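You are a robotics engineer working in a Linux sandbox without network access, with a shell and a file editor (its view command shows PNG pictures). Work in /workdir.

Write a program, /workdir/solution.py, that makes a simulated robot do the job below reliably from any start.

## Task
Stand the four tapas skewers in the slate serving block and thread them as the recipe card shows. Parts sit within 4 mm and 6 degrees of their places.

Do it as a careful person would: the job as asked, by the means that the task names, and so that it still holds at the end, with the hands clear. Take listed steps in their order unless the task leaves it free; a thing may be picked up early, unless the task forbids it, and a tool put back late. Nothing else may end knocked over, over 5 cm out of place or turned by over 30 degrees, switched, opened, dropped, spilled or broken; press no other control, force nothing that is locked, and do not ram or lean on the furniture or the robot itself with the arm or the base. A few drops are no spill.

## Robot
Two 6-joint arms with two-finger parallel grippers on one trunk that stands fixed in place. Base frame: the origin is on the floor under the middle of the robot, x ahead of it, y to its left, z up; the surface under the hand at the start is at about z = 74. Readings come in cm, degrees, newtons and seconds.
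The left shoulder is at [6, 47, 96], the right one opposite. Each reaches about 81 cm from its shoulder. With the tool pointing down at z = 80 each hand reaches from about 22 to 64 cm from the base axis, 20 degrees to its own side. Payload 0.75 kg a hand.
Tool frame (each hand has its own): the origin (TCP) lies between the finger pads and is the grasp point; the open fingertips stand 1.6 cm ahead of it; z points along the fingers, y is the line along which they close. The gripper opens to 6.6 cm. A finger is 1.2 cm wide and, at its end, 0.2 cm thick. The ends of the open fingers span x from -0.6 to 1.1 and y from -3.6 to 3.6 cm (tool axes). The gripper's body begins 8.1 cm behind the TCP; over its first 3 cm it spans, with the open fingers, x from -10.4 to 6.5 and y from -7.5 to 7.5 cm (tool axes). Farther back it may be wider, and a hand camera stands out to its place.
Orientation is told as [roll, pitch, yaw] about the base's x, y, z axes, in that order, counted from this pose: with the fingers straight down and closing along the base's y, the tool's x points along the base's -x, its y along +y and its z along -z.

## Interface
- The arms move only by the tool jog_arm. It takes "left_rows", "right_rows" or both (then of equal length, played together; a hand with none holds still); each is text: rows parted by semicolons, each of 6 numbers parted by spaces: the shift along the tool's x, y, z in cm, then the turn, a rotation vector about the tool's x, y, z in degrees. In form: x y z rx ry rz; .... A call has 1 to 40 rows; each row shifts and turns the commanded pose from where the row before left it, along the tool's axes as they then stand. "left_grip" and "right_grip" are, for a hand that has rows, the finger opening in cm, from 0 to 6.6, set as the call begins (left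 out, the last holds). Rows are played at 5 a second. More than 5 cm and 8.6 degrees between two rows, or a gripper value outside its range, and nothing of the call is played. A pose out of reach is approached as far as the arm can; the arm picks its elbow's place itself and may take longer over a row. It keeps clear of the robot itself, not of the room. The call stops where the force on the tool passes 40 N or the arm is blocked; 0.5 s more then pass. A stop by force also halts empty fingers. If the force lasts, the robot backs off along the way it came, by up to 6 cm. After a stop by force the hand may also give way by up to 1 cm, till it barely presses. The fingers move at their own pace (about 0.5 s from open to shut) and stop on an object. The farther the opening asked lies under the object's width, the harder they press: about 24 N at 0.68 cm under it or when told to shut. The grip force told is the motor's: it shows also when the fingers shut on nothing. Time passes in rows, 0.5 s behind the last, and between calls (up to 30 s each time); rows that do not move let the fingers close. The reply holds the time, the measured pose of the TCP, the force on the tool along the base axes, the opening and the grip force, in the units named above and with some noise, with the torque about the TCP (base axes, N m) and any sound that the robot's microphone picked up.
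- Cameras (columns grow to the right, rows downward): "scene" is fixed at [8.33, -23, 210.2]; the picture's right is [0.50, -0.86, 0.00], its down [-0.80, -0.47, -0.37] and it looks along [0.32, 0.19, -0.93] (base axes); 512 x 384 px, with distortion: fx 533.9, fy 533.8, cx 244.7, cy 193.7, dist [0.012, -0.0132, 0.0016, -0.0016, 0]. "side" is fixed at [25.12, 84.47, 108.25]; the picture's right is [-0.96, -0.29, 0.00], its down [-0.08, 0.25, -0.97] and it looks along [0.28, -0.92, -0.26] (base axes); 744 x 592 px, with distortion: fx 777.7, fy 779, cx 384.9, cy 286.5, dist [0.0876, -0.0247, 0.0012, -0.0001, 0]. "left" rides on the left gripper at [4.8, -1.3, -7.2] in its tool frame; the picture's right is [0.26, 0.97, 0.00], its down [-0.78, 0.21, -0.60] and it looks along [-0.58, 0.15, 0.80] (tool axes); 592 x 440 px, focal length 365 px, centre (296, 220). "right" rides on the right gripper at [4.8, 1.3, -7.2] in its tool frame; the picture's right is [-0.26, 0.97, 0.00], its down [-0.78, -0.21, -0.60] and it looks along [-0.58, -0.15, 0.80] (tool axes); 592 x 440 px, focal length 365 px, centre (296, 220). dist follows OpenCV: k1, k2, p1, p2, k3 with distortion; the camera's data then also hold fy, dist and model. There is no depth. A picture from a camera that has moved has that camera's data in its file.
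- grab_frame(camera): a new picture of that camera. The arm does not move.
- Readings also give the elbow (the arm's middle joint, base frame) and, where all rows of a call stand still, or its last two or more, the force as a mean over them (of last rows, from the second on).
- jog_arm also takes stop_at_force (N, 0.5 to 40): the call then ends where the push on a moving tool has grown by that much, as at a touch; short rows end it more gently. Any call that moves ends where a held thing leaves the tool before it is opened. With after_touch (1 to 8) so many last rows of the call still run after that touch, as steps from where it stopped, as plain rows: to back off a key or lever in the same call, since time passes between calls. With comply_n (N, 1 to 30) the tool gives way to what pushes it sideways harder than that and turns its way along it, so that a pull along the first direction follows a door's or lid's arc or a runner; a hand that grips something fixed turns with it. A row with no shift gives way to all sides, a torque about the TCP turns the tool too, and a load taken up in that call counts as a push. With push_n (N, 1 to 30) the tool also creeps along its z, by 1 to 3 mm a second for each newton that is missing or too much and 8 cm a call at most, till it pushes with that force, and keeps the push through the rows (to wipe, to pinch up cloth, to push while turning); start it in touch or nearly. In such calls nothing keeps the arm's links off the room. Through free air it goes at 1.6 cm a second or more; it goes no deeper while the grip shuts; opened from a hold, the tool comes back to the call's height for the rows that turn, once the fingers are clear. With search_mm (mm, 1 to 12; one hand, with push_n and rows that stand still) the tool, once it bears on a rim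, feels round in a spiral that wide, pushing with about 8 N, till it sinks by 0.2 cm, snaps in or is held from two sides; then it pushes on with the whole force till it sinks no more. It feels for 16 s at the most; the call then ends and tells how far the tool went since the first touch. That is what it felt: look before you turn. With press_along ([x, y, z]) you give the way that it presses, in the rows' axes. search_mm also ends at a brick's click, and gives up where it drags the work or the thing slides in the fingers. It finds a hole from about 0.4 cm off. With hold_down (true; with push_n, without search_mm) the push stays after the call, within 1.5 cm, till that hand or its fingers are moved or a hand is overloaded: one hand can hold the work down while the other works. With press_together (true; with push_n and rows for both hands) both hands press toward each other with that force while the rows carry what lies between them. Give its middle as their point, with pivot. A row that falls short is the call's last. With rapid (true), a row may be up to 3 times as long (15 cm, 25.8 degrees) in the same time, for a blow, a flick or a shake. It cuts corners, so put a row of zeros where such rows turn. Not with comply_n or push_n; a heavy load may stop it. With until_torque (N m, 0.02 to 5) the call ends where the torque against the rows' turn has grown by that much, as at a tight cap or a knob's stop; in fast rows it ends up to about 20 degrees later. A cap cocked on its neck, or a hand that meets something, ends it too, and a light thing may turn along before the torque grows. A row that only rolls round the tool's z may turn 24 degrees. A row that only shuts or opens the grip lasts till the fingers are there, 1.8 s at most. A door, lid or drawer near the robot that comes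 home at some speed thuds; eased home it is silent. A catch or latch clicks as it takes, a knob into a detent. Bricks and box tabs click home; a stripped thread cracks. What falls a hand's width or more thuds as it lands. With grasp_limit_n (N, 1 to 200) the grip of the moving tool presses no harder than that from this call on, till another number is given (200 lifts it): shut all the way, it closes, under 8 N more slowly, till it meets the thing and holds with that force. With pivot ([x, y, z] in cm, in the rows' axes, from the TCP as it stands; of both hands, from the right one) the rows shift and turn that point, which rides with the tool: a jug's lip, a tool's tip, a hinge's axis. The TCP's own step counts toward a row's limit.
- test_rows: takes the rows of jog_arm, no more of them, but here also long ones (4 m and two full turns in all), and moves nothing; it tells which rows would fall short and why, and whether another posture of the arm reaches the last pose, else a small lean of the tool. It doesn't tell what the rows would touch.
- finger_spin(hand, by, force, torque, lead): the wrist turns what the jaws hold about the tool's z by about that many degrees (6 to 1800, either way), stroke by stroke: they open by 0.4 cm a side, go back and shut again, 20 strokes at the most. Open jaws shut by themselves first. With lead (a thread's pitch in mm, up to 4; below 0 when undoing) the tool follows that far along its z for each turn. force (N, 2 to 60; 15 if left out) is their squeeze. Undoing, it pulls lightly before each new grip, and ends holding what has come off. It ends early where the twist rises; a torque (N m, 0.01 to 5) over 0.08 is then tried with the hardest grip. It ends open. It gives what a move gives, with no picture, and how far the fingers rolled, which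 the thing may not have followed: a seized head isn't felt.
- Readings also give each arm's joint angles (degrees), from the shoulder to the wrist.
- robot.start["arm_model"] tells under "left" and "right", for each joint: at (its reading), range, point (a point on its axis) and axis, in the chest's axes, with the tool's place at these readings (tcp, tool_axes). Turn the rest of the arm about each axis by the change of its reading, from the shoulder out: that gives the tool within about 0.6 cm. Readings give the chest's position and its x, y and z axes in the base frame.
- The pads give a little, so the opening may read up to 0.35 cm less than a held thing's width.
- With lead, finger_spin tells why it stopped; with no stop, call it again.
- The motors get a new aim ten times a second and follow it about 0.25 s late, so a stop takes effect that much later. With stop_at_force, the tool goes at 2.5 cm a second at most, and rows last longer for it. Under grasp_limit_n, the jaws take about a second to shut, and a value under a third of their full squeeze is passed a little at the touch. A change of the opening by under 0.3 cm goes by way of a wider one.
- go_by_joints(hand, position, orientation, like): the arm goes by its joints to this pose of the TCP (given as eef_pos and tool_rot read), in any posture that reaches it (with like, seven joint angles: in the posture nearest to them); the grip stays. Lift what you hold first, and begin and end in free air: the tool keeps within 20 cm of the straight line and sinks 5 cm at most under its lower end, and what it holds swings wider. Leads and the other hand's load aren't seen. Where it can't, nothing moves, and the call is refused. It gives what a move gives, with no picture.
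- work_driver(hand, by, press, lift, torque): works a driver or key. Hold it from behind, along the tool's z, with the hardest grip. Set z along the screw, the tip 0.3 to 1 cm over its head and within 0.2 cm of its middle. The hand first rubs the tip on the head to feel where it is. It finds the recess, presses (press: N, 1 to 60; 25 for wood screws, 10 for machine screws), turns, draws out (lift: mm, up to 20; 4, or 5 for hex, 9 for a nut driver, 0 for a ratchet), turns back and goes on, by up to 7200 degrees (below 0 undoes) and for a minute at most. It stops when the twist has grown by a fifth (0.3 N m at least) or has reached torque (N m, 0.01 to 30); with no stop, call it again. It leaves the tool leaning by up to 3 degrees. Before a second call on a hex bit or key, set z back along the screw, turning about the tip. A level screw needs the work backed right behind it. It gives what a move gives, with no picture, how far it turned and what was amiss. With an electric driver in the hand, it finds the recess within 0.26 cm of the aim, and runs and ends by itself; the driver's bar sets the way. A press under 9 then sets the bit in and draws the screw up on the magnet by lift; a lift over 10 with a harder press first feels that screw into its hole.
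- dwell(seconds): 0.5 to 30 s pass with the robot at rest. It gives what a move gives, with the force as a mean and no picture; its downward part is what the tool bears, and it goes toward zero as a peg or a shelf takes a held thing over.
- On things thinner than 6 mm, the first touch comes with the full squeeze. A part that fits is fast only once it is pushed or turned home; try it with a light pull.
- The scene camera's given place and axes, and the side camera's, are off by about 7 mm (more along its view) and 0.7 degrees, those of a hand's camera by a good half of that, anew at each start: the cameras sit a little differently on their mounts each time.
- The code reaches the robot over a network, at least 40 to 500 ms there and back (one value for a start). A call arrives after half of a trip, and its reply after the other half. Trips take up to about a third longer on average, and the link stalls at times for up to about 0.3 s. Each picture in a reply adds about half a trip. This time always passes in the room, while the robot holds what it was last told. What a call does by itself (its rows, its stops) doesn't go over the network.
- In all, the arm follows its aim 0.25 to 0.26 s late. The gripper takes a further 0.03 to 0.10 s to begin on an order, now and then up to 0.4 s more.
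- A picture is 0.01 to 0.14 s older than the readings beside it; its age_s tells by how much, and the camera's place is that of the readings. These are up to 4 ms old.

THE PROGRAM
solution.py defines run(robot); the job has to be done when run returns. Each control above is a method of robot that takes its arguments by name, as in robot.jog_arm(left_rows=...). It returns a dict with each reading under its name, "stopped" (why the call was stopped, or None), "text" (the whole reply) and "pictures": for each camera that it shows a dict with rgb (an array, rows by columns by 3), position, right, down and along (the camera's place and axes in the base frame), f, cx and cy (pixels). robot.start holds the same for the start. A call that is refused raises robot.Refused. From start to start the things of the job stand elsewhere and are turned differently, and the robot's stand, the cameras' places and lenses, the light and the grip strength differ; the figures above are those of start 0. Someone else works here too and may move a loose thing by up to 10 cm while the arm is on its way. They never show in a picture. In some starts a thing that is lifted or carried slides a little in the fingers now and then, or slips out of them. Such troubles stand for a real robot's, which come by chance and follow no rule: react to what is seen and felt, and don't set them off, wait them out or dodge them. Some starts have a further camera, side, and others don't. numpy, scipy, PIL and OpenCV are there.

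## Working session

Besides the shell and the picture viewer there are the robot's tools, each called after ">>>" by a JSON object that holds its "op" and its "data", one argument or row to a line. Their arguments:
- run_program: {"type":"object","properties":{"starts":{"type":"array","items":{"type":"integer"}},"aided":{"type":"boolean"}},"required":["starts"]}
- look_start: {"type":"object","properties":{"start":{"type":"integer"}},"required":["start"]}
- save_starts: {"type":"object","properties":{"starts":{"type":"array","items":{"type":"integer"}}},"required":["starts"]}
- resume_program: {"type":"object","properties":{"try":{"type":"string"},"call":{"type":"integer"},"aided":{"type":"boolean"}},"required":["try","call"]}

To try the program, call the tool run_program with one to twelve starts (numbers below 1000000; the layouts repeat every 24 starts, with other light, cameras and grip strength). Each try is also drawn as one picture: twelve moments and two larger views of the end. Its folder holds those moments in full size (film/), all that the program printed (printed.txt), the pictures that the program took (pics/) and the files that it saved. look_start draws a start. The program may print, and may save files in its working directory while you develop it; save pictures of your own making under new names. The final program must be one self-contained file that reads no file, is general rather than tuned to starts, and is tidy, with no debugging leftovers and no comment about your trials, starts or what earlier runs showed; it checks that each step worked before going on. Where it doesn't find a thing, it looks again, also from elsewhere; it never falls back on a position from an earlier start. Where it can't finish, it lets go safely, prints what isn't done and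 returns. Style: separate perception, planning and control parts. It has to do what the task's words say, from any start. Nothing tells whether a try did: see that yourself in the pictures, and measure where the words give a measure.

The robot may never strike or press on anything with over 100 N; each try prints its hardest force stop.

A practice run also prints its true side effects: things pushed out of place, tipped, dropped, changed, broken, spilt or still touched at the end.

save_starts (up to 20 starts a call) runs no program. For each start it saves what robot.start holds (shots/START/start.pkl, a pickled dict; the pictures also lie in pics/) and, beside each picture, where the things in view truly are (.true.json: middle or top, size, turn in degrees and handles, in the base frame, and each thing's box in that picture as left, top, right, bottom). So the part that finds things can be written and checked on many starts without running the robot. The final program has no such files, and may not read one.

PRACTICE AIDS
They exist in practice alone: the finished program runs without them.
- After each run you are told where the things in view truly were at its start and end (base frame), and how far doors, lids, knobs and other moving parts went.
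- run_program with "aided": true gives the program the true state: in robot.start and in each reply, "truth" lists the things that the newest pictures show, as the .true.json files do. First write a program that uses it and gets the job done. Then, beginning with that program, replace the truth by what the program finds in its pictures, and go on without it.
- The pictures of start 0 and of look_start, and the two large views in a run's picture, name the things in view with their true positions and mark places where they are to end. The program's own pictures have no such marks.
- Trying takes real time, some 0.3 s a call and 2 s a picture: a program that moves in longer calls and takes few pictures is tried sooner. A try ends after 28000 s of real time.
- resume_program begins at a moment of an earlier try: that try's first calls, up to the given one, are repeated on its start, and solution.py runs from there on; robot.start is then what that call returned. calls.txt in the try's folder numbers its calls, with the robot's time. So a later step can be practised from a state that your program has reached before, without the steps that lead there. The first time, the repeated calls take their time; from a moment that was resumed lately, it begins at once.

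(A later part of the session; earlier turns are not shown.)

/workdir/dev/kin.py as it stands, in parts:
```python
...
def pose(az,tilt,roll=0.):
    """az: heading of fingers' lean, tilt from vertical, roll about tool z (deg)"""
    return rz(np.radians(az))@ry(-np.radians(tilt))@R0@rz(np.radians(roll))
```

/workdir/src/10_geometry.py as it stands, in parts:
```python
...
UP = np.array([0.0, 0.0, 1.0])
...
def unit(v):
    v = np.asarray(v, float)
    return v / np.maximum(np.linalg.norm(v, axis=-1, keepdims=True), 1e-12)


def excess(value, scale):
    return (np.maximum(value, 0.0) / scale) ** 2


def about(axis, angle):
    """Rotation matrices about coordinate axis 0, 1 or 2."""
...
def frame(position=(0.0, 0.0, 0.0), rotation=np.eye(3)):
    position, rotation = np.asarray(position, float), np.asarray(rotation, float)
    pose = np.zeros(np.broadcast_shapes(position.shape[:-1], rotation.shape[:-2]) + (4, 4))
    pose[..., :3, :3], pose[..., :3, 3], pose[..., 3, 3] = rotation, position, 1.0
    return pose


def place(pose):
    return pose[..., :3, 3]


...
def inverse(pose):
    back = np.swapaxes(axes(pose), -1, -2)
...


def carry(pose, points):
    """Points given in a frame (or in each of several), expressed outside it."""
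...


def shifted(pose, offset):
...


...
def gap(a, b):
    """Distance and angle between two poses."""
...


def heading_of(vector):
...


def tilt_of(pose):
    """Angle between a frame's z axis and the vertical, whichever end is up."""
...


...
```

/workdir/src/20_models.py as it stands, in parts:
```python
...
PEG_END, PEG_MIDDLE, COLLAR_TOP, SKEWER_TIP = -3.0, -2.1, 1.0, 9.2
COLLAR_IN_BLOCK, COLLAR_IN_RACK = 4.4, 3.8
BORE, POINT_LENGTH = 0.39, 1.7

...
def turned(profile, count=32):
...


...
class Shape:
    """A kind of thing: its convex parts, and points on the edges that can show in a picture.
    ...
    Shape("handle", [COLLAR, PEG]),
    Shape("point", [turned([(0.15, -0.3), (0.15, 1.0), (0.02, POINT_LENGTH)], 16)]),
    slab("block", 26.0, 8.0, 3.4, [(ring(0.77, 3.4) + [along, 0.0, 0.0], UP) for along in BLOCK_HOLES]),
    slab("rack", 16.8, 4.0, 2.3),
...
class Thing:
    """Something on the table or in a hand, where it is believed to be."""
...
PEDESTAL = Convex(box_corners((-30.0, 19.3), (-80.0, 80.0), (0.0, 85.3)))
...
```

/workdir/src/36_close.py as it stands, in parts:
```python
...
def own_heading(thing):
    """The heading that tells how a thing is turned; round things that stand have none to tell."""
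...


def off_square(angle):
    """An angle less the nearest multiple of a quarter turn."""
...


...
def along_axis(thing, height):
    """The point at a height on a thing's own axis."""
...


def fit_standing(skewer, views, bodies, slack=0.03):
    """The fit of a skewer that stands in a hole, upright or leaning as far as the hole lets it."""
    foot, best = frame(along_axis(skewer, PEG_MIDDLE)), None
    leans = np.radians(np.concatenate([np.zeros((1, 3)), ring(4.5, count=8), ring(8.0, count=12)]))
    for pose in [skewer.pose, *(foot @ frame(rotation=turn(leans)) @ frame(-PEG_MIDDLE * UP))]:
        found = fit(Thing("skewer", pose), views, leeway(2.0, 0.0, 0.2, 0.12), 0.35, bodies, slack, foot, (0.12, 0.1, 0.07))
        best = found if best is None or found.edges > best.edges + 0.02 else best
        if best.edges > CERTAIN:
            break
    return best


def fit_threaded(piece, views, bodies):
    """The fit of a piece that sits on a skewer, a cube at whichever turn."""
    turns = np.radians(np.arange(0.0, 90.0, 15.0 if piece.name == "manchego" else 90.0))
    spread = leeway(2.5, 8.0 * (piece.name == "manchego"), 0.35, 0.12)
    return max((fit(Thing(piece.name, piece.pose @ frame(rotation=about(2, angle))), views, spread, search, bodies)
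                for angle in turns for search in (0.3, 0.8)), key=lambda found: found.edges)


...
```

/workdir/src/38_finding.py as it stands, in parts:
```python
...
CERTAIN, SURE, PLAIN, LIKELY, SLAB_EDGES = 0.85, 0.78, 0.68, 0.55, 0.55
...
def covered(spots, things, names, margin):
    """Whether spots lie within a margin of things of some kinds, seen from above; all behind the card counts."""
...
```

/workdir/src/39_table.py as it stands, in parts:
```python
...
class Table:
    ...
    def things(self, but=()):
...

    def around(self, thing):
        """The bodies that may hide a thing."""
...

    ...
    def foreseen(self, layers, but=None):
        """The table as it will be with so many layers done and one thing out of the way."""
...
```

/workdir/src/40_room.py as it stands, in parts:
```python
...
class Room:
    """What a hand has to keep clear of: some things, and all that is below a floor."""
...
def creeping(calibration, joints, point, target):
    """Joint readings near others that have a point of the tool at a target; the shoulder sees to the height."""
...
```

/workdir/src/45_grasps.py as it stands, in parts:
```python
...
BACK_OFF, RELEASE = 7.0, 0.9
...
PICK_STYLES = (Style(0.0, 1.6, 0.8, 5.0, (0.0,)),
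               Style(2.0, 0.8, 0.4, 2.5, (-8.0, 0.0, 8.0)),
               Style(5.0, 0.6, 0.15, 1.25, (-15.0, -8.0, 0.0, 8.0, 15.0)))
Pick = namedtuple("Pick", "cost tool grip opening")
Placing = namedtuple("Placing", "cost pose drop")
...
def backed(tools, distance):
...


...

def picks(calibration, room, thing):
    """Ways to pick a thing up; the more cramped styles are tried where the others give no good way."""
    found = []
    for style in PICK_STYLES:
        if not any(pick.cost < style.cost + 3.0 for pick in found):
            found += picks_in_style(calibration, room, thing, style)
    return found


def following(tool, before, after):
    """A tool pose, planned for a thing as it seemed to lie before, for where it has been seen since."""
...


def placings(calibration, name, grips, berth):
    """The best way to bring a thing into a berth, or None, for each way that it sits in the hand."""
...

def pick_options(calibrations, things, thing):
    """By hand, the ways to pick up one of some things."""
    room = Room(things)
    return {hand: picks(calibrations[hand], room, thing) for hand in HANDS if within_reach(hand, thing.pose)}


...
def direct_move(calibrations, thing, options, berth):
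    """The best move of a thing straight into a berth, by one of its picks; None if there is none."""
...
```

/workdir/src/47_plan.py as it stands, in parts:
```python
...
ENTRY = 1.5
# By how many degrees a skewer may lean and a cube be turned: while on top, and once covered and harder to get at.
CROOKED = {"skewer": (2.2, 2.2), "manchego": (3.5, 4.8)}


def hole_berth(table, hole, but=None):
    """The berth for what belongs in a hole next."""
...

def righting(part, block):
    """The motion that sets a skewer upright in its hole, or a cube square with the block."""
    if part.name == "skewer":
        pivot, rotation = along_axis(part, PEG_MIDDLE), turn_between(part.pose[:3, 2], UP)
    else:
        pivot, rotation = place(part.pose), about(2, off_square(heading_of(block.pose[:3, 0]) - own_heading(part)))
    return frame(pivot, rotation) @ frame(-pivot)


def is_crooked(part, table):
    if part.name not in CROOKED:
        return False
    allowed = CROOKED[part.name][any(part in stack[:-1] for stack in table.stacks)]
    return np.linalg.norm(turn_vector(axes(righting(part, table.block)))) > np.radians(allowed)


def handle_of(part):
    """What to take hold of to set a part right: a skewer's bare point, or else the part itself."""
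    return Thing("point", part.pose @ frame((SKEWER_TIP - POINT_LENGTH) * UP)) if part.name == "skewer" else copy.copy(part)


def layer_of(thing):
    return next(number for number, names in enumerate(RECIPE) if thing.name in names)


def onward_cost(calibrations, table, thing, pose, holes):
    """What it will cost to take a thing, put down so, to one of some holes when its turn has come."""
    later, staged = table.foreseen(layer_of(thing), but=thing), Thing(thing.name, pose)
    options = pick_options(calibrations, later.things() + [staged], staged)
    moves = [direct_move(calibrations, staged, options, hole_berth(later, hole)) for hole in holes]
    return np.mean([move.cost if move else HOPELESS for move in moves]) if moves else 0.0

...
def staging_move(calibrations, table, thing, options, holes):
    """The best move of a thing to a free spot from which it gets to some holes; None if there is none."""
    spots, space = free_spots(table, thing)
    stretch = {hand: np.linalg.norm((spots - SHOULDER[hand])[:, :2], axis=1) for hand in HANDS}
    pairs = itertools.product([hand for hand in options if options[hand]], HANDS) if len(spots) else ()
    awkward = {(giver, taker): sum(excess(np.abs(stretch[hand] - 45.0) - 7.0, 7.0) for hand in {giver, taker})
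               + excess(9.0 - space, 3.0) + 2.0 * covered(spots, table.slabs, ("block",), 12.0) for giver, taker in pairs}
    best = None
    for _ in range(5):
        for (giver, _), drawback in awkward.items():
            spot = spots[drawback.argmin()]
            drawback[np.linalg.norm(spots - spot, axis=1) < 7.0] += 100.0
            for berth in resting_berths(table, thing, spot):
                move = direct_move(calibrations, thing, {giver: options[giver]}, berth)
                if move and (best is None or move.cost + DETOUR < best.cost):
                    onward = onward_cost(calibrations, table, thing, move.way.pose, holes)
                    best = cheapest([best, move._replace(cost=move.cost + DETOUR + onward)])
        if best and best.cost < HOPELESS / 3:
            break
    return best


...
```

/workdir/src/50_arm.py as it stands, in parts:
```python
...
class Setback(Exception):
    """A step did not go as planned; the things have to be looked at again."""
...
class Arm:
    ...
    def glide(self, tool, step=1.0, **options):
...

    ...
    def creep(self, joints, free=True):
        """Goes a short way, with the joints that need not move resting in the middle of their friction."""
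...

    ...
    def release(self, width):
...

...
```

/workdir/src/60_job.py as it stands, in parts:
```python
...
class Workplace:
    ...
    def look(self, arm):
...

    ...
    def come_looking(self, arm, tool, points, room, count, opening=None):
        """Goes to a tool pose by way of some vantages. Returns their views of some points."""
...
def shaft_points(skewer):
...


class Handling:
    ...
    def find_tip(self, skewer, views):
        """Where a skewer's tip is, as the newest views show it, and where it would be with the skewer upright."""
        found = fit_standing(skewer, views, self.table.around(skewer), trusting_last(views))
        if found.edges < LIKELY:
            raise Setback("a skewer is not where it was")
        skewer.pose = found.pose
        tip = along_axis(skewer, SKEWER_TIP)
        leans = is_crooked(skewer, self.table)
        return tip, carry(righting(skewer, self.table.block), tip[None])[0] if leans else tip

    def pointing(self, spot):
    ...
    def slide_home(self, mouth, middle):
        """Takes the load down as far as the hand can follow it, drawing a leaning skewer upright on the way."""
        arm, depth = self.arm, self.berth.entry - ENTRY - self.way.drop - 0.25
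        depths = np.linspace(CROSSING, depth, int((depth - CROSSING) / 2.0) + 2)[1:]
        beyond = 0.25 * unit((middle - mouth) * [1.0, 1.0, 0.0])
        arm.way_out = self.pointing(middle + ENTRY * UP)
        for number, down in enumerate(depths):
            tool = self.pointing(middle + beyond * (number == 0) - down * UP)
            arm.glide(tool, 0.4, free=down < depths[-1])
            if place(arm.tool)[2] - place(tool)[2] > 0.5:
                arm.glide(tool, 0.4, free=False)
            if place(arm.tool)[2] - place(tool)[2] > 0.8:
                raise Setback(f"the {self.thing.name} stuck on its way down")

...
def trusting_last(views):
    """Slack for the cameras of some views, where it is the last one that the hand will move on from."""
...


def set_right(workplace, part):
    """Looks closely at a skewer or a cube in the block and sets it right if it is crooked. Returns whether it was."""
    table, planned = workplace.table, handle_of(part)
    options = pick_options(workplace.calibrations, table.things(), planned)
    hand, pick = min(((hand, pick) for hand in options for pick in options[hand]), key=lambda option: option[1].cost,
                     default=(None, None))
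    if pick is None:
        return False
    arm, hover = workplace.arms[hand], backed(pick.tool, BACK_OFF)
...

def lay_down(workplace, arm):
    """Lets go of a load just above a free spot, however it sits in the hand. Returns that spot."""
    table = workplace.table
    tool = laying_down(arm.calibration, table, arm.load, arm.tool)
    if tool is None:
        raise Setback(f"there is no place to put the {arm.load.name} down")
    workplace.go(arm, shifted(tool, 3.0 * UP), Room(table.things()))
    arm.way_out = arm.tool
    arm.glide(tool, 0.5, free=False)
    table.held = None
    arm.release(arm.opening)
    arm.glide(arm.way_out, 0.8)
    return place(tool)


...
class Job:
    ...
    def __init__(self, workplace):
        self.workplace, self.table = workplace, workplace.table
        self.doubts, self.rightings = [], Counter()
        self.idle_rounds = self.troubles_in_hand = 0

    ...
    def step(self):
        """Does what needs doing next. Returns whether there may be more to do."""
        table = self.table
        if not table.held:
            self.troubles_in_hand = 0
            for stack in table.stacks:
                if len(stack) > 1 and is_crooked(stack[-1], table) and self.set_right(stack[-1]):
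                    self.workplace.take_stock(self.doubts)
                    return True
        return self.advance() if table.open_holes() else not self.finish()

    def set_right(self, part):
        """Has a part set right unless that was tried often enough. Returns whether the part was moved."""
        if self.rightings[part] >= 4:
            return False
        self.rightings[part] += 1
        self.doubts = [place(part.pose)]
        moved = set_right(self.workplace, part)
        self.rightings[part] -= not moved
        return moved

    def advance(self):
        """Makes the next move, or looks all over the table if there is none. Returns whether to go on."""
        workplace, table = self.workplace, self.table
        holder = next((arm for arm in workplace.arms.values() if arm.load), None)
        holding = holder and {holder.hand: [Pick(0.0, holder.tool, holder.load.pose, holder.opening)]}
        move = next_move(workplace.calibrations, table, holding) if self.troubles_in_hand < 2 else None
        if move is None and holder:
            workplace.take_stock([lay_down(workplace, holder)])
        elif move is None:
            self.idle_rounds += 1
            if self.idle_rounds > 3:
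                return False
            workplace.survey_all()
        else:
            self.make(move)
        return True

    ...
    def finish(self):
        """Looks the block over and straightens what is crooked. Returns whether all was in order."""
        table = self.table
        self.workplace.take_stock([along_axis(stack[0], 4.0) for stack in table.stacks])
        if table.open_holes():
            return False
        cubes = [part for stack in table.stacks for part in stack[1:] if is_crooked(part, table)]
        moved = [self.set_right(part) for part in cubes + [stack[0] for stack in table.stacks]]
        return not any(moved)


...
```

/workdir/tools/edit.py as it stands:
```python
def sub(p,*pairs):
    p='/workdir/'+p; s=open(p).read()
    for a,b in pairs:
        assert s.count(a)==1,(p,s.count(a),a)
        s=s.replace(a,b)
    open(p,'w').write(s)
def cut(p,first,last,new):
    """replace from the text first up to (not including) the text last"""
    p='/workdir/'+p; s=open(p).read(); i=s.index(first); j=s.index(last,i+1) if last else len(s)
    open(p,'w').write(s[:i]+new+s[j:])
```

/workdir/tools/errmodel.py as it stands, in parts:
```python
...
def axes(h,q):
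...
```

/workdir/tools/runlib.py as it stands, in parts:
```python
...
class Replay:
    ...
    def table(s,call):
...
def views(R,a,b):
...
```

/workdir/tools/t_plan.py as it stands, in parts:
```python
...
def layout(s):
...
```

```bash
cd /workdir; (grep -h -A1 -E "=== right skewer \[[^>]*$" runs/03[012]*/notes.txt | grep seated | grep -oE " t[0-9.]+ "; grep -h "close.*skewer" runs/033_start7*/notes.txt runs/033_start840{02,12,10}/notes.txt | grep -oE " t[0-9.]+ ") | tr -d ' t' | sort -n | uniq -c | awk '{printf "%s:%s ", $2, $1}'; echo; for f in view/a0.txt view/a1.txt; do head -c 300 $f; echo; done; ls /tmp/*.txt 2>/dev/null; sed -n 110,150p src/10_geometry.py; cat tools/t_plan.py
```

```text
0.0:2 0.1:4 0.2:20 0.3:13 0.4:17 0.5:31 0.6:18 0.7:13 0.8:10 0.9:10 1.0:5 1.1:5 1.2:2 1.5:1 3.6:1 
0: skR1(12) skR2 skR3 skL0(10) ghR1(9) chR2 ghR3 chL0 onR3 maL2(8) onL1 maL0 toR1(8) toR3 olL2 olL0 t17
2: skR0 skL3(7) skL2 skL1 ghR_(9) ghL3(10)d2 chL2 ghR_(13) ghL1 chL0 onR1(10) onR_(15) onL3(7) maL2(8) maL0 toR1(10) toR_(15) toL3 olL2 olL0 t20
4: skR1(7) skR2 skR3 skL0 chL2 ghR3 ghL1 chL0 onR1 
1: skR0(9) skR1 skR2 skR3 chR0(13)d4 chL2(12) ghR1 ghR3 maL_(20) maR0(12)d2 onR1 maL_(11) maR2 onR3 olL2(11) olL_(16) olR0(8) toR1 toR3 t28
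3: skR0 skR1 skR2 skR3 ghR1 ghR3 chL2 chL0 onR3 maL2 onL1 maL0 toR1 toR3 olL2 olL0 t34
5: maR_(21) skR0(10) skR1 skR2 skR3 ghR1 chR2 ghR3 chL0 maR2 onR3 onL1 ma
/tmp/a.txt
/tmp/b.txt
/tmp/e.txt
/tmp/enters.txt
/tmp/m031.txt
/tmp/o.txt
/tmp/p0.txt
/tmp/p1.txt
/tmp/plan_new0.txt
/tmp/plan_new1.txt
/tmp/plan_old0.txt
/tmp/plan_old1.txt
/tmp/r23.txt
/tmp/s0.txt
/tmp/s1.txt

def gap(a, b):
    """Distance and angle between two poses."""
    return np.linalg.norm(place(a) - place(b)), np.linalg.norm(turn_vector(axes(a).T @ axes(b)))


def heading_of(vector):
    return np.arctan2(vector[..., 1], vector[..., 0])


def tilt_of(pose):
    """Angle between a frame's z axis and the vertical, whichever end is up."""
    return np.arccos(np.clip(np.abs(pose[..., 2, 2]), 0.0, 1.0))


def leaning(heading, lean, bank):
    """Tool axes with the fingers leaning from straight down toward a heading, and banked to one side."""
    return about(2, heading) @ about(0, bank) @ about(1, -lean) @ TOOL_DOWN


def pose_from_reading(position, angles):
    return frame(position, Rotation.from_euler("xyz", angles, degrees=True).as_matrix() @ TOOL_DOWN)


def reading_angles(pose):
    return Rotation.from_matrix(axes(pose) @ TOOL_DOWN).as_euler("xyz", degrees=True)


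def linkage(hand, joints):
    """Elbow, wrist, the forearm's axes and the tool's pose for given joint angles."""
    upper = about(2, joints[..., 0]) @ about(1, joints[..., 1])
    elbow = SHOULDER[hand] + upper @ UPPER_ARM
    fore = upper @ about(1, joints[..., 2])
    wrist = elbow + FOREARM * fore[..., 0]
    last = fore @ about(0, joints[..., 3]) @ about(1, joints[..., 4]) @ about(0, joints[..., 5])
    return elbow, wrist, fore, frame(wrist + HAND_LENGTH * last[..., 0], last @ LINK_TO_TOOL)


def forward(hand, joints):
    return linkage(hand, joints)[3]

from lib import *
def layout(s):
    st=start(s); T=truethings(truth(s)); run=f'/workdir/runs/010_start{s}'
    cal={h:Calibration(h,inverse(pose_from_reading(st[h+'_eef_pos'],st[h+'_tool_rot']))@camera_pose(st['pictures'][h]),View(st['pictures'][h])) for h in HANDS}
    b=[x for x in T if x.name=='block'][0]; sk=[x for x in T if x.name=='skewer']; sk.sort(key=lambda t:t.pose[0,3]+.1*t.pose[1,3]); d=place(sk[-1].pose)-place(sk[0].pose)
    if b.pose[1,0]>0: b.pose=b.pose@frame(rotation=about(2,np.pi))
    c=np.mean([place(x.pose) for x in sk],0); c[2]=74; rack=Thing('rack',frame(c,about(2,heading_of(d))))
    if os.path.exists(run+'/slabs.pkl'):
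        S=[Thing(*x) for x in pickle.load(open(run+'/slabs.pkl','rb'))]; F=[b,rack]+[x for x in S if x.name in('card','board')]; P=[Thing(*x) for x in pickle.load(open(run+'/pieces.pkl','rb'))]
        for x in F: x.pose[2,3]=TABLE
    else:
        v=View(st['pictures']['scene']); v.wood=table_tone([v])
        F=[b,rack,Thing('card',slab_guesses([v],'card',1)[0])]+[Thing('board',p) for p in slab_guesses([v],'board',2)]; P=[x for x in T if x.name in PIECES]
        for p in P: p.pose=p.pose@frame(rotation=about(1,np.radians(p.tilt)))
        F=[f for f in F if f.name!='board' or not any(covered(place(p.pose)[None],[f],('board',),.8)[0] and p.pose[2,3]<75.4 for p in P+[b,rack])]
    for p in P: p.pose=shifted(p.pose,-np.clip(above_ground(carry(p.pose,p.shape.points),F).min(),-.4,.4)*UP)
    t=Table(F); t.unsure=set(); t.loose=sk+P
    if t.missing()['tomato']:
        x=Thing('tomato',frame()); sp,_=free_spots(t,x); x.pose=frame(sp[np.linalg.norm(sp-[40,-35,74],axis=1).argmin()]+1.2*UP); t.loose.append(x)
    return cal,t
def play(s):
    cal,t=layout(s); t0=time.time(); out=f'{s}:'
    for k in range(30):
        if not t.open_holes(): break
        m=next_move(cal,t)
        if m is None: out+=' STUCK %s %s'%(t.open_holes(),[(x.name,place(x.pose)[:2].round()) for x in t.loose if x.name in [t.next_on(h).name for h in t.open_holes()]]); break
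        src='*' if m.thing not in t.loose else ''
        out+=' %s%s%s%s'%(m.thing.name[:2],src,m.hand[0].upper(),'_' if m.berth.hole is None else m.berth.hole)+('(%.0f)'%m.cost if m.cost>7 else '')+('d%.0f'%m.way.drop if m.way.drop>1.5 else '')
        t.take(m.thing); t.put(m.way.pose,m.berth.hole)
    print(out,'t%.0f'%(time.time()-t0),flush=True)
if __name__=='__main__':
    L=[int(x) for x in sys.argv[2:]] or range(24)
    for s in L[int(sys.argv[1])::2]: play(s)
```

```bash
cd /workdir; cat > tools/_e.py <<'E'
from edit import *
sub('src/20_models.py',
('BORE, POINT_LENGTH = 0.39, 1.7','BORE, PLAY = 0.39, 0.25'),
('''    Shape("point", [turned([(0.15, -0.3), (0.15, 1.0), (0.02, POINT_LENGTH)], 16)]),
''',''))
sub('src/36_close.py',
('def fit_threaded(piece, views, bodies):','def fit_threaded(piece, views, bodies, slack=0.03):'),
('views, spread, search, bodies)\n','views, spread, search, bodies, slack)\n'),
('''def fit_standing(''','''def upright_point(skewer, height):
    """Where a skewer's axis would pass a height above the floor if it stood upright in its hole."""
    return np.append(along_axis(skewer, PEG_MIDDLE)[:2], height)


def fit_standing('''))
sub('src/45_grasps.py',
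('''Pick = namedtuple(''','''LEVEL_STYLES = tuple(style._replace(banks=(0.0,)) for style in PICK_STYLES[:2])
Pick = namedtuple('''),
('def picks(calibration, room, thing):','def picks(calibration, room, thing, styles):'),
('    for style in PICK_STYLES:\n','    for style in styles:\n'),
('def pick_options(calibrations, things, thing):','def pick_options(calibrations, things, thing, styles=PICK_STYLES):'),
('picks(calibrations[hand], room, thing) for','picks(calibrations[hand], room, thing, styles) for'))
sub('src/47_plan.py',
('''# By how many degrees a skewer may lean and a cube be turned: while on top, and once covered and harder to get at.
CROOKED = {"skewer": (2.2, 2.2), "manchego": (3.5, 4.8)}
''','''# How far a skewer may lean and a cube be turned; once it is covered, and harder to get at, a cube is allowed more.
LEANING, TURNED, TURNED_COVERED = np.radians([2.0, 3.5, 4.8])
'''),
('''               + excess(9.0 - space, 3.0) + 2.0 * covered(spots, table.slabs, ("block",), 12.0) for giver, taker in pairs}
''','''               + cramped for giver, taker in pairs}
'''),
('''    pairs = itertools.product(''','''    cramped = (excess(9.0 - space, 3.0) + excess(13.0 - PEDESTAL.distance(spots), 3.0)
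               + 2.0 * covered(spots, table.slabs, ("block",), 12.0))
    pairs = itertools.product('''))
cut('src/47_plan.py','def righting(part, block):','def layer_of(','''def is_crooked(part, table):
    """Whether a skewer leans in its hole, or a cube is not square with the block."""
    if part.name != "manchego":
        return part.name == "skewer" and tilt_of(part.pose) > LEANING
    allowed = TURNED_COVERED if any(part in stack[:-1] for stack in table.stacks) else TURNED
    return abs(off_square(own_heading(part) - heading_of(table.block.pose[:3, 0]))) > allowed


def reseating_move(calibrations, table, hole, piece):
    """The best move that takes hold of a threaded piece and sets it straight in its place; None if there is none."""
    earlier, stack = table.foreseen(0), table.stacks[hole]
    del earlier.stacks[hole][stack.index(piece):]
    berth, heading = hole_berth(earlier, hole), heading_of(piece.pose[:3, 0])
    angle = heading - heading_of(berth.pose[:3, 0])
    berth = berth._replace(turns=[angle - off_square(angle) * (piece.name == "manchego")],
                           highest_release=berth.highest_release if piece is stack[-1] else 1.6)
    level = Thing(piece.name, frame(place(piece.pose), about(2, heading)))
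    level.failed_picks = piece.failed_picks
    return direct_move(calibrations, piece, pick_options(calibrations, table.things(), level, LEVEL_STYLES), berth)


''')
cut('src/60_job.py','def set_right(workplace, part):','def lay_down(','''class Reseating(Handling):
    """A close look at a threaded piece and its skewer, and a move of that piece to set both right if need be."""

    def __init__(self, workplace, move):
        super().__init__(workplace, move)
        self.skewer, self.planned, self.views = self.table.stacks[self.berth.hole][0], copy.copy(self.thing), []

    def is_needed(self):
        """Looks from three sides. Returns whether the piece or its skewer is crooked."""
        self.views = self.workplace.come_looking(self.arm, backed(self.pick.tool, BACK_OFF + 3.0), shaft_points(self.skewer),
                                                 Room(self.table.things()), 2, self.pick.opening)
        self.size_up()
        return is_crooked(self.skewer, self.table) or is_crooked(self.thing, self.table)

    def size_up(self):
        self.views.append(self.workplace.look(self.arm))
        for part, fitting in ((self.skewer, fit_standing), (self.thing, fit_threaded)):
            found = fitting(part, self.views, self.table.around(part), trusting_last(self.views))
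            if found.edges < LIKELY:
                raise Setback(f"a {part.name} in the block cannot be made out")
            part.pose = found.pose

    def grasp(self, distance=0.0):
        return backed(following(self.pick.tool, self.planned, self.thing), distance)

    def take_hold(self):
        """Closes in on the piece and grips it. Returns how it sits in the hand."""
        arm = self.arm
        arm.way_out = arm.tool
        arm.glide(self.grasp(3.5), 0.7)
        self.size_up()
        for distance, step, tolerance in ((1.5, 0.5, 1.2), (0.0, 0.3, 0.8)):
            arm.glide(self.grasp(distance), step, free=distance > 0.0)
            if gap(arm.tool, self.grasp(distance))[0] > tolerance:
                raise Setback(f"the fingers did not get round the threaded {self.thing.name}")
        grip = frame(place(inverse(arm.tool) @ self.thing.pose) * [1.0, 0.0, 1.0], axes(self.pick.grip))
        arm.grip()
        return grip

    def set_right(self):
        """Lifts the piece a little, squares it, draws its skewer upright and lets it go again."""
        arm, grip = self.arm, self.take_hold()
        spot = upright_point(self.skewer, place(self.thing.pose)[2] + self.way.drop + 0.25)
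        beyond = -PLAY * unit(self.skewer.pose[:3, 2] * [1.0, 1.0, 0.0]) * is_crooked(self.skewer, self.table)
        tool = frame(spot, axes(self.way.pose)) @ inverse(grip)
        arm.way_out = shifted(tool, (self.berth.entry - self.way.drop) * UP)
        arm.glide(tool, 0.4, free=False)
        for target in (spot + beyond, spot):
            arm.creep(creeping(arm.calibration, arm.joints, place(grip), target))
        arm.release(arm.opening)
        arm.glide(arm.way_out, 0.6)


''')
sub('src/60_job.py',
('''        leans = is_crooked(skewer, self.table)
        return tip, carry(righting(skewer, self.table.block), tip[None])[0] if leans else tip
''','''        return tip, upright_point(skewer, tip[2]) if is_crooked(skewer, self.table) else tip
'''),
('beyond = 0.25 * unit(','beyond = PLAY * unit('),
('''            for stack in table.stacks:
                if len(stack) > 1 and is_crooked(stack[-1], table) and self.set_right(stack[-1]):
''','''            for hole, stack in enumerate(table.stacks):
                if len(stack) > 1 and is_crooked(stack[-1], table) and self.reseat(hole, stack[-1]):
'''),
('''        cubes = [part for stack in table.stacks for part in stack[1:] if is_crooked(part, table)]
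        moved = [self.set_right(part) for part in cubes + [stack[0] for stack in table.stacks]]
''','''        moved = [self.reseat(hole, piece) for hole, stack in enumerate(table.stacks) for piece in stack[1:]
                 if piece is stack[-1] or is_crooked(piece, table)]
'''),
('self.doubts, self.rightings = [], Counter()','self.doubts, self.reseatings = [], Counter()'))
cut('src/60_job.py','    def set_right(self, part):','    def advance(self):','''    def reseat(self, hole, piece):
        """Has a threaded piece and its skewer set right, unless that was tried often enough. Returns whether it was moved."""
        move = reseating_move(self.workplace.calibrations, self.table, hole, piece) if self.reseatings[piece] < 4 else None
        if move is None:
            return False
        self.reseatings[piece] += 1
        self.doubts = [place(piece.pose)]
        reseating = Reseating(self.workplace, move)
        if not reseating.is_needed():
            self.reseatings[piece] -= 1
            return False
        piece.failed_picks.append(move.pick.tool)
        reseating.set_right()
        return True

''')
E
(cd tools && python3 _e.py); cat > tools/t_reseat.py <<'E'
from t_plan import *
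def fmt(m): return '-' if m is None else '%s%.0f'%(m.hand[0],m.cost)+('d%.1f'%m.way.drop if m.way.drop else '')+('r%.0f'%np.degrees(gap(m.pick.tool,m.way.pose@inverse(m.pick.grip))[1]) if gap(m.pick.tool,m.way.pose@inverse(m.pick.grip))[1]>.01 else '')
for s in range(24)[int(sys.argv[1])::2]:
    cal,t=layout(s); out=f'{s}: top'; t0=time.time()
    T=t.foreseen(4)
    for h in range(4): out+=' '+fmt(reseating_move(cal,T,h,T.stacks[h][-1]))
    for n in (3,4):
        out+=' | cube%d'%n
        for h in (0,2):
            for a in (-7,7):
                T=t.foreseen(n); c=T.stacks[h][2]; c.pose=c.pose@frame(rotation=about(2,np.radians(a)))
                out+=' '+fmt(reseating_move(cal,T,h,c))
    print(out,'t%.0f'%(time.time()-t0),flush=True)
E
(./py tools/t_reseat.py 0 > /tmp/r0.txt 2>&1 &  ./py tools/t_reseat.py 1 > /tmp/r1.txt 2>&1; wait); sort -n /tmp/r0.txt /tmp/r1.txt
```

```text
0: top l1 l2 r5 r4 | cube3 l3r7 l3 r7 r7 | cube4 l3r7 l3 r7 r7 t1
1: top r11 r3 r1 r1 | cube3 - - r3r7 r3r14 | cube4 - - r3r7 r3r14 t1
2: top l1 l1 l3 l10d2.3 | cube3 l2r7 l2 l5r7 l5 | cube4 l2r7 l2 l5r7 l5 t1
3: top l1 l1 l1 r1 | cube3 l2r7 l2r15 l2r7 l2r15 | cube4 l2r7 l2r15 l2r7 l2r15 t3
4: top l1 l1 l3 r1 | cube3 l2r7 l2r7 l5r7 l6 | cube4 l2r7 l2r7 l5r7 l6 t1
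5: top l1 l1 r3 r1 | cube3 l2r7 l2r7 l6r7 r5r15 | cube4 l2r7 l2r7 l6r7 r5r15 t2
6: top r1 r1 r1 r2 | cube3 l2r7 r2r7 r2r7 r2r7 | cube4 l2r7 r2r7 r2r7 r2r7 t3
7: top l1 r1 r1 r1 | cube3 l2r7 l2r7 r2r7 r2r7 | cube4 l2r7 l2r7 r2r7 r2r7 t2
8: top r1 r1 r1 r1 | cube3 r2r7 r2r7 r2r7 r2r7 | cube4 r2r7 r2r7 r2r7 r2r7 t3
9: top l1 l1 l1 l2 | cube3 l2r7 l2r7 l3r7 l3 | cube4 l2r7 l2r7 l3r7 l3 t2
10: top l2 r1 r1 r1 | cube3 l3r7 l2r7 r2r7 r2r15 | cube4 l3r7 l2r7 r2r7 r2r15 t2
11: top l2 r1 r1 r1 | cube3 r4r7 l4r15 r2r7 r2r7 | cube4 r4r7 l4r15 r2r7 r2r7 t2
12: top l3 l2 r2 r1 | cube3 l4r7 l4 r3r7 r3r7 | cube4 l4r7 l4 r3r7 r3r7 t1
13: top l2 l1 r2 r1 | cube3 l3r7 l2r7 r3r7 r3r7 | cube4 l3r7 l2r7 r3r7 r3r7 t2
14: top r1 r1 r1 r1 | cube3 r2r7 r2r7 r2r7 r2r7 | cube4 r2r7 r2r7 r2r7 r2r7 t2
15: top l1 l1 l4 l14 | cube3 l2r7 l2 l6r15 l5r15 | cube4 l2r7 l2 l6r15 l5r15 t1
16: top r1 r1 r1 r1 | cube3 r3r7 r2r7 r2r7 r2r7 | cube4 r3r7 r2r7 r2r7 r2r7 t2
17: top l1 l1 l1 r1 | cube3 l2r7 r2r7 l2r7 r2r7 | cube4 l2r7 r2r7 l2r7 r2r7 t2
18: top r1 r1 r1 r1 | cube3 r2r7 r2r15 r2r7 r2r15 | cube4 r2r7 r2r15 r2r7 r2r15 t2
19: top l1 l1 r3 r1 | cube3 l2r7 l2r7 l5r7 l6r15 | cube4 l2r7 l2r7 l5r7 r6r7 t1
20: top l3 l1 r1 r1 | cube3 l5 l5r7 l3r7 l3r7 | cube4 l5 l5r7 l3r7 l3r7 t2
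21: top l1 l1 l1 r1 | cube3 l2r7 r2r7 l2r7 r2r7 | cube4 l2r7 r2r7 l2r7 r2r7 t3
22: top l1 l1 l1 l1 | cube3 l2r7 l2r15 l2r7 l2r15 | cube4 l2r7 l2r15 l2r7 l2r15 t3
23: top l1 l1 l2 r1 | cube3 l2r7 l2r15 l4r7 l4r15 | cube4 l2r7 l2r15 l4r7 l4r15 t2
```

```bash
cd /workdir; cat > tools/_e.py <<'E'
from edit import *
cut('src/47_plan.py','    berth, heading = hole_berth(earlier, hole)','    level.failed_picks','''    berth = hole_berth(earlier, hole)
    berth = berth._replace(turns=[0.0], highest_release=berth.highest_release if piece is stack[-1] else 1.6)
    level = Thing(piece.name, frame(place(piece.pose), axes(berth.pose)))
''')
sub('src/45_grasps.py',('for style in PICK_STYLES[:2])','for style in PICK_STYLES)'))
E
(cd tools && python3 _e.py); (./py tools/t_reseat.py 0 > /tmp/r0.txt 2>&1 &  ./py tools/t_reseat.py 1 > /tmp/r1.txt 2>&1; wait); sort -n /tmp/r0.txt /tmp/r1.txt; grep -h "seated.*manchego" runs/0{30_start60001,31_start70009,32_start72001,32_start72025,33_start72001,33_start84025,31_start50809}/notes.txt | head -40
```

```text
0: top l1 l2 r5 r4 | cube3 l3r8 l3r8 r7 r7 | cube4 l3r8 l3r8 r7 r7 t1
1: top r11 r3 r1 r1 | cube3 - - r3 r3 | cube4 - - r3 r3 t2
2: top l1 l1 l3 l10d2.3 | cube3 l2 l2 l5r8 l5r8 | cube4 l2 l2 l5r8 l5r8 t1
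3: top l1 l1 l1 r1 | cube3 l2 l2 l2 l2 | cube4 l2 l2 l2 l2 t3
4: top l1 l1 l3 r1 | cube3 l2 l2 l5r7 l5r7 | cube4 l2 l2 l5r7 l5r7 t2
5: top l1 l1 r3 r1 | cube3 l2 l2 r5 r5 | cube4 l2 l2 r5 r5 t2
6: top r1 r1 r1 r2 | cube3 r2 r2 r2 r2 | cube4 r2 r2 r2 r2 t3
7: top l1 r1 r1 r1 | cube3 l2 l2 r2 r2 | cube4 l2 l2 r2 r2 t2
8: top r1 r1 r1 r1 | cube3 r2 r2 r2 r2 | cube4 r2 r2 r2 r2 t3
9: top l1 l1 l1 l2 | cube3 l2 l2 l3r8 l3r8 | cube4 l2 l2 l3r8 l3r8 t2
10: top l2 r1 r1 r1 | cube3 l3 l3 r2 r2 | cube4 l3 l3 r2 r2 t2
11: top l2 r1 r1 r1 | cube3 l4r8 l4r8 r2 r2 | cube4 l4r8 l4r8 r2 r2 t2
12: top l3 l2 r2 r1 | cube3 l4 l4 r3 r3 | cube4 l4 l4 r3 r3 t1
13: top l2 l1 r2 r1 | cube3 l2 l2 r3 r3 | cube4 l2 l2 r3 r3 t2
14: top r1 r1 r1 r1 | cube3 r2 r2 r2 r2 | cube4 r2 r2 r2 r2 t3
15: top l1 l1 l4 l14 | cube3 l2 l2 l6 l6 | cube4 l2 l2 l6 l6 t2
16: top r1 r1 r1 r1 | cube3 r2 r2 r2 r2 | cube4 r2 r2 r2 r2 t2
17: top l1 l1 l1 r1 | cube3 l2 l2 r2 r2 | cube4 l2 l2 r2 r2 t3
18: top r1 r1 r1 r1 | cube3 r2 r2 r2 r2 | cube4 r2 r2 r2 r2 t3
19: top l1 l1 r3 r1 | cube3 l2 l2 l6 l6 | cube4 l2 l2 l6 l6 t2
20: top l3 l1 r1 r1 | cube3 l5 l5 l3 l3 | cube4 l5 l5 l3 l3 t2
21: top l1 l1 l1 r1 | cube3 r2 r2 r2 r2 | cube4 r2 r2 r2 r2 t3
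22: top l1 l1 l1 l1 | cube3 l2 l2 l2 l2 | cube4 l2 l2 l2 l2 t3
23: top l1 l1 l2 r1 | cube3 l2 l2 l4r8 l4r8 | cube4 l2 l2 l4r8 l4r8 t2
452  seated 0.93 manchego [-0.2   0.02 -0.09] t1.9 yaw 0.2 1 
544  seated 0.96 manchego [ 0.06 -0.13 -0.08] t0.4 yaw -0.1 1 
596  seated 0.92 manchego [-0.09 -0.01  0.13] t0.3 yaw 0.4 2 
662  seated 0.94 manchego [-0.06 -0.01  0.06] t2.3 yaw -0.1 2 
550  seated 0.93 manchego [ 0.04 -0.16 -0.02] t1.2 yaw 0.4 1 
634  seated 0.94 manchego [-0.03 -0.25 -0.07] t0.9 yaw -2.1 1 
686  seated 0.95 manchego [0.21 0.06 0.04] t0.4 yaw -2.2 2 
741  seated 0.93 manchego [-0.02  0.02  0.04] t1.0 yaw 2.0 2 
418  seated 0.93 manchego [ 0.07  0.12 -0.09] t0.7 yaw 3.9 1 
424  seated 0.94 manchego [-0.16  0.04  0.1 ] t0.7 yaw 5.0 3 
445  seated 0.89 manchego [ 0.18  0.02 -0.02] t0.3 yaw 2.8 4 
535  seated 0.94 manchego [ 0.11 -0.16 -0.01] t0.4 yaw -0.2 1 
642  seated 0.92 manchego [ 0.04 -0.04  0.03] t1.5 yaw 3.8 2 
761  seated 0.87 manchego [ 0.02  0.02 -0.03] t1.4 yaw 3.9 3 
409  seated 0.92 manchego [ 0.12 -0.09 -0.02] t0.6 yaw -1.0 1 
497  seated 0.94 manchego [ 0.03 -0.13 -0.03] t0.4 yaw 0.1 1 
549  seated 0.93 manchego [0.02 0.02 0.08] t0.5 yaw 0.2 2 
615  seated 0.96 manchego [ 0.13 -0.05 -0.05] t0.8 yaw -0.6 2 
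408  seated 0.90 manchego [ 0.17 -0.05  0.  ] t0.4 yaw -3.4 1 
499  seated 0.94 manchego [-0.02 -0.14 -0.  ] t0.8 yaw -0.1 1 
570  seated 0.93 manchego [-0.07 -0.07  0.03] t1.3 yaw -0.6 2 
628  seated 0.96 manchego [-0.03  0.03 -0.  ] t0.3 yaw 0.1 3 
728  seated 0.91 manchego [-0.09  0.05 -0.01] t0.6 yaw -2.1 4 
728  seated 0.83 manchego [-0.06 -0.01  0.01] t0.8 yaw 0.6 4 
451  seated 0.88 manchego [ 0.17 -0.12 -0.09] t0.8 yaw -1.4 1 
533  seated 0.95 manchego [ 0.01  0.07 -0.04] t0.4 yaw 0.3 1 
583  seated 0.92 manchego [-0.01  0.01  0.09] t0.9 yaw 0.2 2 
633  seated 0.93 manchego [-0.1  -0.    0.06] t1.1 yaw -0.8 2 
760  seated 0.91 manchego [-0.28 -0.45 -0.08] t4.4 yaw -5.8 4 
760  seated 0.94 manchego [ 0.33 -0.07 -0.05] t3.2 yaw -3.3 4 
815  seated 0.91 manchego [0.13 0.54 0.07] t2.8 yaw -7.1 4 
815  seated 0.93 manchego [-0.18 -0.03  0.02] t0.1 yaw -24.8 4 
841  seated 0.91 manchego [-0.32 -0.02 -0.03] t4.3 yaw -19.6 3 
841  seated 0.86 manchego [ 0.05 -0.14  0.04] t1.1 yaw -25.0 2 
856  seated 0.91 manchego [-0.04  0.11  0.02] t4.8 yaw -19.2 4 
856  seated 0.92 manchego [-0.05  0.14 -0.02] t0.6 yaw -24.1 4 
898  seated 0.23 manchego [-0.16 -0.16 -0.03] t3.2 yaw -26.7 3 
898  seated 0.94 manchego [-0.25  0.03  0.02] t0.3 yaw 0.0 3 
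949  seated 0.91 manchego [ 0.05 -0.01 -0.01] t1.4 yaw 0.5 4 
999  seated 0.85 manchego [-0.05  0.03  0.03] t0.1 yaw -0.5 4 
```

```bash
cd /workdir; cat > tools/_b.py <<'E'
from runlib import *
for run,call in (('032_start72001',418),('032_start72025',409),('033_start72001',408),('033_start84025',451)):
    R=Replay(run); T=R.table(call); piece=T.stacks[0][-1]
    earlier=T.foreseen(0); del earlier.stacks[0][2:]; berth=hole_berth(earlier,0)._replace(turns=[0.0])
    level=Thing(piece.name,frame(place(piece.pose),axes(berth.pose)))
    print(run,piece.name,[len(s) for s in T.stacks])
    for nm,st in (('level',LEVEL_STYLES),('all',PICK_STYLES)):
        O=pick_options(R.cal,T.things(),level,st)
        for h in O:
            W=placings(R.cal[h],piece.name,[p.grip for p in O[h]],berth) if O[h] else []
            for p,w in zip(O[h],W):
                print('  ',nm,h,'cost %.1f lean %.1f bank %.0f askew %.1f open %.1f'%(p.cost,np.degrees(tilt_of(p.tool)),np.degrees(np.arcsin(p.tool[2,1])),np.degrees(off_square(heading_of(p.tool[:3,1])-own_heading(level))),p.opening),w and '%.1f d%.1f'%(w.cost,w.drop))
E
./py tools/_b.py | awk 'NR<70'
```

```text
032_start72001 manchego [3, 2, 2, 2]
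   level right cost 16.5 lean 42.5 bank 0 askew 15.0 open 3.4 None
   level right cost 15.6 lean 42.5 bank 0 askew 13.1 open 3.1 None
   all right cost 16.5 lean 42.5 bank 0 askew 15.0 open 3.4 None
   all right cost 15.6 lean 42.5 bank 0 askew 13.1 open 3.1 None
032_start72025 manchego [3, 2, 2, 2]
   level right cost 16.3 lean 42.5 bank 0 askew 15.0 open 3.4 None
   level right cost 14.8 lean 42.5 bank 0 askew 13.1 open 3.1 None
   all right cost 16.3 lean 42.5 bank 0 askew 15.0 open 3.4 None
   all right cost 14.8 lean 42.5 bank 0 askew 13.1 open 3.1 None
033_start72001 manchego [3, 2, 2, 2]
   level right cost 15.9 lean 42.5 bank 0 askew 15.0 open 3.4 None
   level right cost 12.1 lean 43.7 bank 0 askew 13.1 open 3.1 None
   all right cost 15.9 lean 42.5 bank 0 askew 15.0 open 3.4 None
   all right cost 12.1 lean 43.7 bank 0 askew 13.1 open 3.1 None
033_start84025 manchego [3, 2, 2, 2]
   level right cost 16.4 lean 42.5 bank 0 askew 15.0 open 3.4 None
   level right cost 14.9 lean 42.5 bank 0 askew 13.1 open 3.1 None
   all right cost 16.4 lean 42.5 bank 0 askew 15.0 open 3.4 None
   all right cost 14.9 lean 42.5 bank 0 askew 13.1 open 3.1 None
```

```bash
cd /workdir; sed -i "s/'_' if m.berth.hole is None else m.berth.hole/'_%.0f,%.0f'%tuple(place(m.berth.pose)[:2]) if m.berth.hole is None else m.berth.hole/" tools/t_plan.py; (timeout 560 ./py tools/t_plan.py 0 > /tmp/p0.txt 2>&1 &  timeout 560 ./py tools/t_plan.py 1 > /tmp/p1.txt 2>&1; wait); sort -n /tmp/p0.txt /tmp/p1.txt | grep -E "_|STUCK|Error"; cat /tmp/p0.txt /tmp/p1.txt | wc -l; echo OLD; sort -n /tmp/plan_new0.txt /tmp/plan_new1.txt | grep -E "_|STUCK"
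```

```text
1: skR0(9) skR1 skR2 skR3 chR0(13)d4 chL2(12) ghR1 ghR3 maL_34,6(20) maR0(12)d2 onR1 maL_34,4(10) maR2 onR3 olL2(11) olL_34,4(15) olR0(9) toR1 toR3 t28
2: skR0 skL3(7) skL2 skL1 ghR_30,2(9) ghL3(10)d2 chL2 ghR_30,2(12) ghL1 chL0 onR1(10) onR_30,2(14) onL3(7) maL2(8) maL0 toR1(11) toR_30,2(15) toL3 olL2 olL0 t20
5: maR_32,0(21) skR0(10) skR1 skR2 skR3 ghR1 chR2 ghR3 chL0 maR2 onR3 onL1 maL0 toR1 olL2 toR3 olL0 t25
8: skR0 skR1 skR2 skR3 chL0 ghR1 chR2 ghR3 maL_32,10(9) maR0 maL_32,10(14) maR2 onR1 onR3 olL2 olL0 toR1 toR3 t32
10: skR0 skR1 skR2 skR3 chL0 ghR1 chR2 ghR3 maL_30,10(9) maL0 onR1 maL_30,10(20) maR2 onR3 olL0 toR1 olL2 toR3 t33
12: skR1 skR_32,0(23) skL0(9) skR2 skR3 ghR1(9) chL0 chL2 ghR3 onR1 maL0 maL2 onR3 olL0 olL2 toL1 toR3 t23
13: onL_30,0(13) skR0(7) skR1 skR2 skR3 ghR1 chL2 chL0 ghR3 onL1 maL2 maL0 onR3 toR1 olL2 olL0 toR3 t27
15: skL3(22) skR_32,0(23) skL2(9) skR_32,0(23) skL1(8) skR_32,0(23) skL0(8) ghR3(19)d2 ghR_32,0(10) ghL1 chL2(7) chL0 onR_32,0(19) onL3(12) onR1(11) maL2 maL0 toR_34,-8(18) toL3(11) toR_32,0(8) toL1 olL2 olL0 t48
16: skR0 skR1 skR2 skR3 chR0 ghR1 chR2 ghR3 maL_32,0(8) maR0 onR1 maL_32,0(21) maR2 onR3 olL0 toR1 olR2 toR3 t40
19: onL_32,0(15) skR1 skR2 skR3 skL0 chL2 ghL1 ghR3 chL0 onL1 maL2 onR3 maL0 olL2 toL1 toR3 olL0 t25
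24
OLD
1: skR0(9) skR1 skR2 skR3 chR0(13)d4 chL2(12) ghR1 ghR3 maL_(20) maR0(12)d2 onR1 maL_(11) maR2 onR3 olL2(11) olL_(16) olR0(8) toR1 toR3 t30
2: skR0 skL3(7) skL2 skL1 ghR_(10) ghL3(10)d2 chL2 ghR_(13) ghL1 chL0 onR1(10) onR_(15) onL3(7) maL2(8) maL0 toR1(11) toR_(15) toL3 olL2 olL0 t20
5: maR_(21) skR0(10) skR1 skR2 skR3 ghR1 chR2 ghR3 chL0 maR2 onR3 onL1 maL0 toR1 olL2 toR3 olL0 t28
8: skR0 skR1 skR2 skR3 chL0 ghR1 chR2 ghR3 maL_(12) maL0 maL_(18) maR2 onR1 onR3 olL2 olL0 toR1 toR3 t38
10: skR0 skR1 skR2 skR3 chL0 ghR1 chR2 ghR3 maL_(10) maL0 onR1 maL_(20) maR2 onR3 olL0 toR1 olL2 toR3 t35
12: skR1 skR_(19) skL0 skR2 skR3 ghR1(9) chL0 chL2 ghR3 onR1 maL0 maL2 onR3 olL0 olL2 toL1 toR3 t26
13: onL_(13) skR0(7) skR1 skR2 skR3 ghR1 chL2 chL0 ghR3 onL1 maL2 maL0 onR3 toR1 olL2 olL0 toR3 t30
15: skL3(22) skR_(20) skL2 skR_(20) skL1 skR_(19) skL0 ghR3(19)d2 ghR_(11) ghL1 chL2(7) chL0 onR_(19) onL3(12) onR1(11) maL2 maL0 toR_(18) toL3(11) toR_(9) toL1 olL2 olL0 t59
16: skR0 skR1 skR2 skR3 chR0 ghR1 chR2 ghR3 maL_(9) maR0 onR1 maL_(21) maR2 onR3 olL0 toR1 olR2 toR3 t43
19: onL_(16) skR1 skR2 skR3 skL0 chL2 ghL1 ghR3 chL0 onL1 maL2 onR3 maL0 olL2 toL1 toR3 olL0 t28
```

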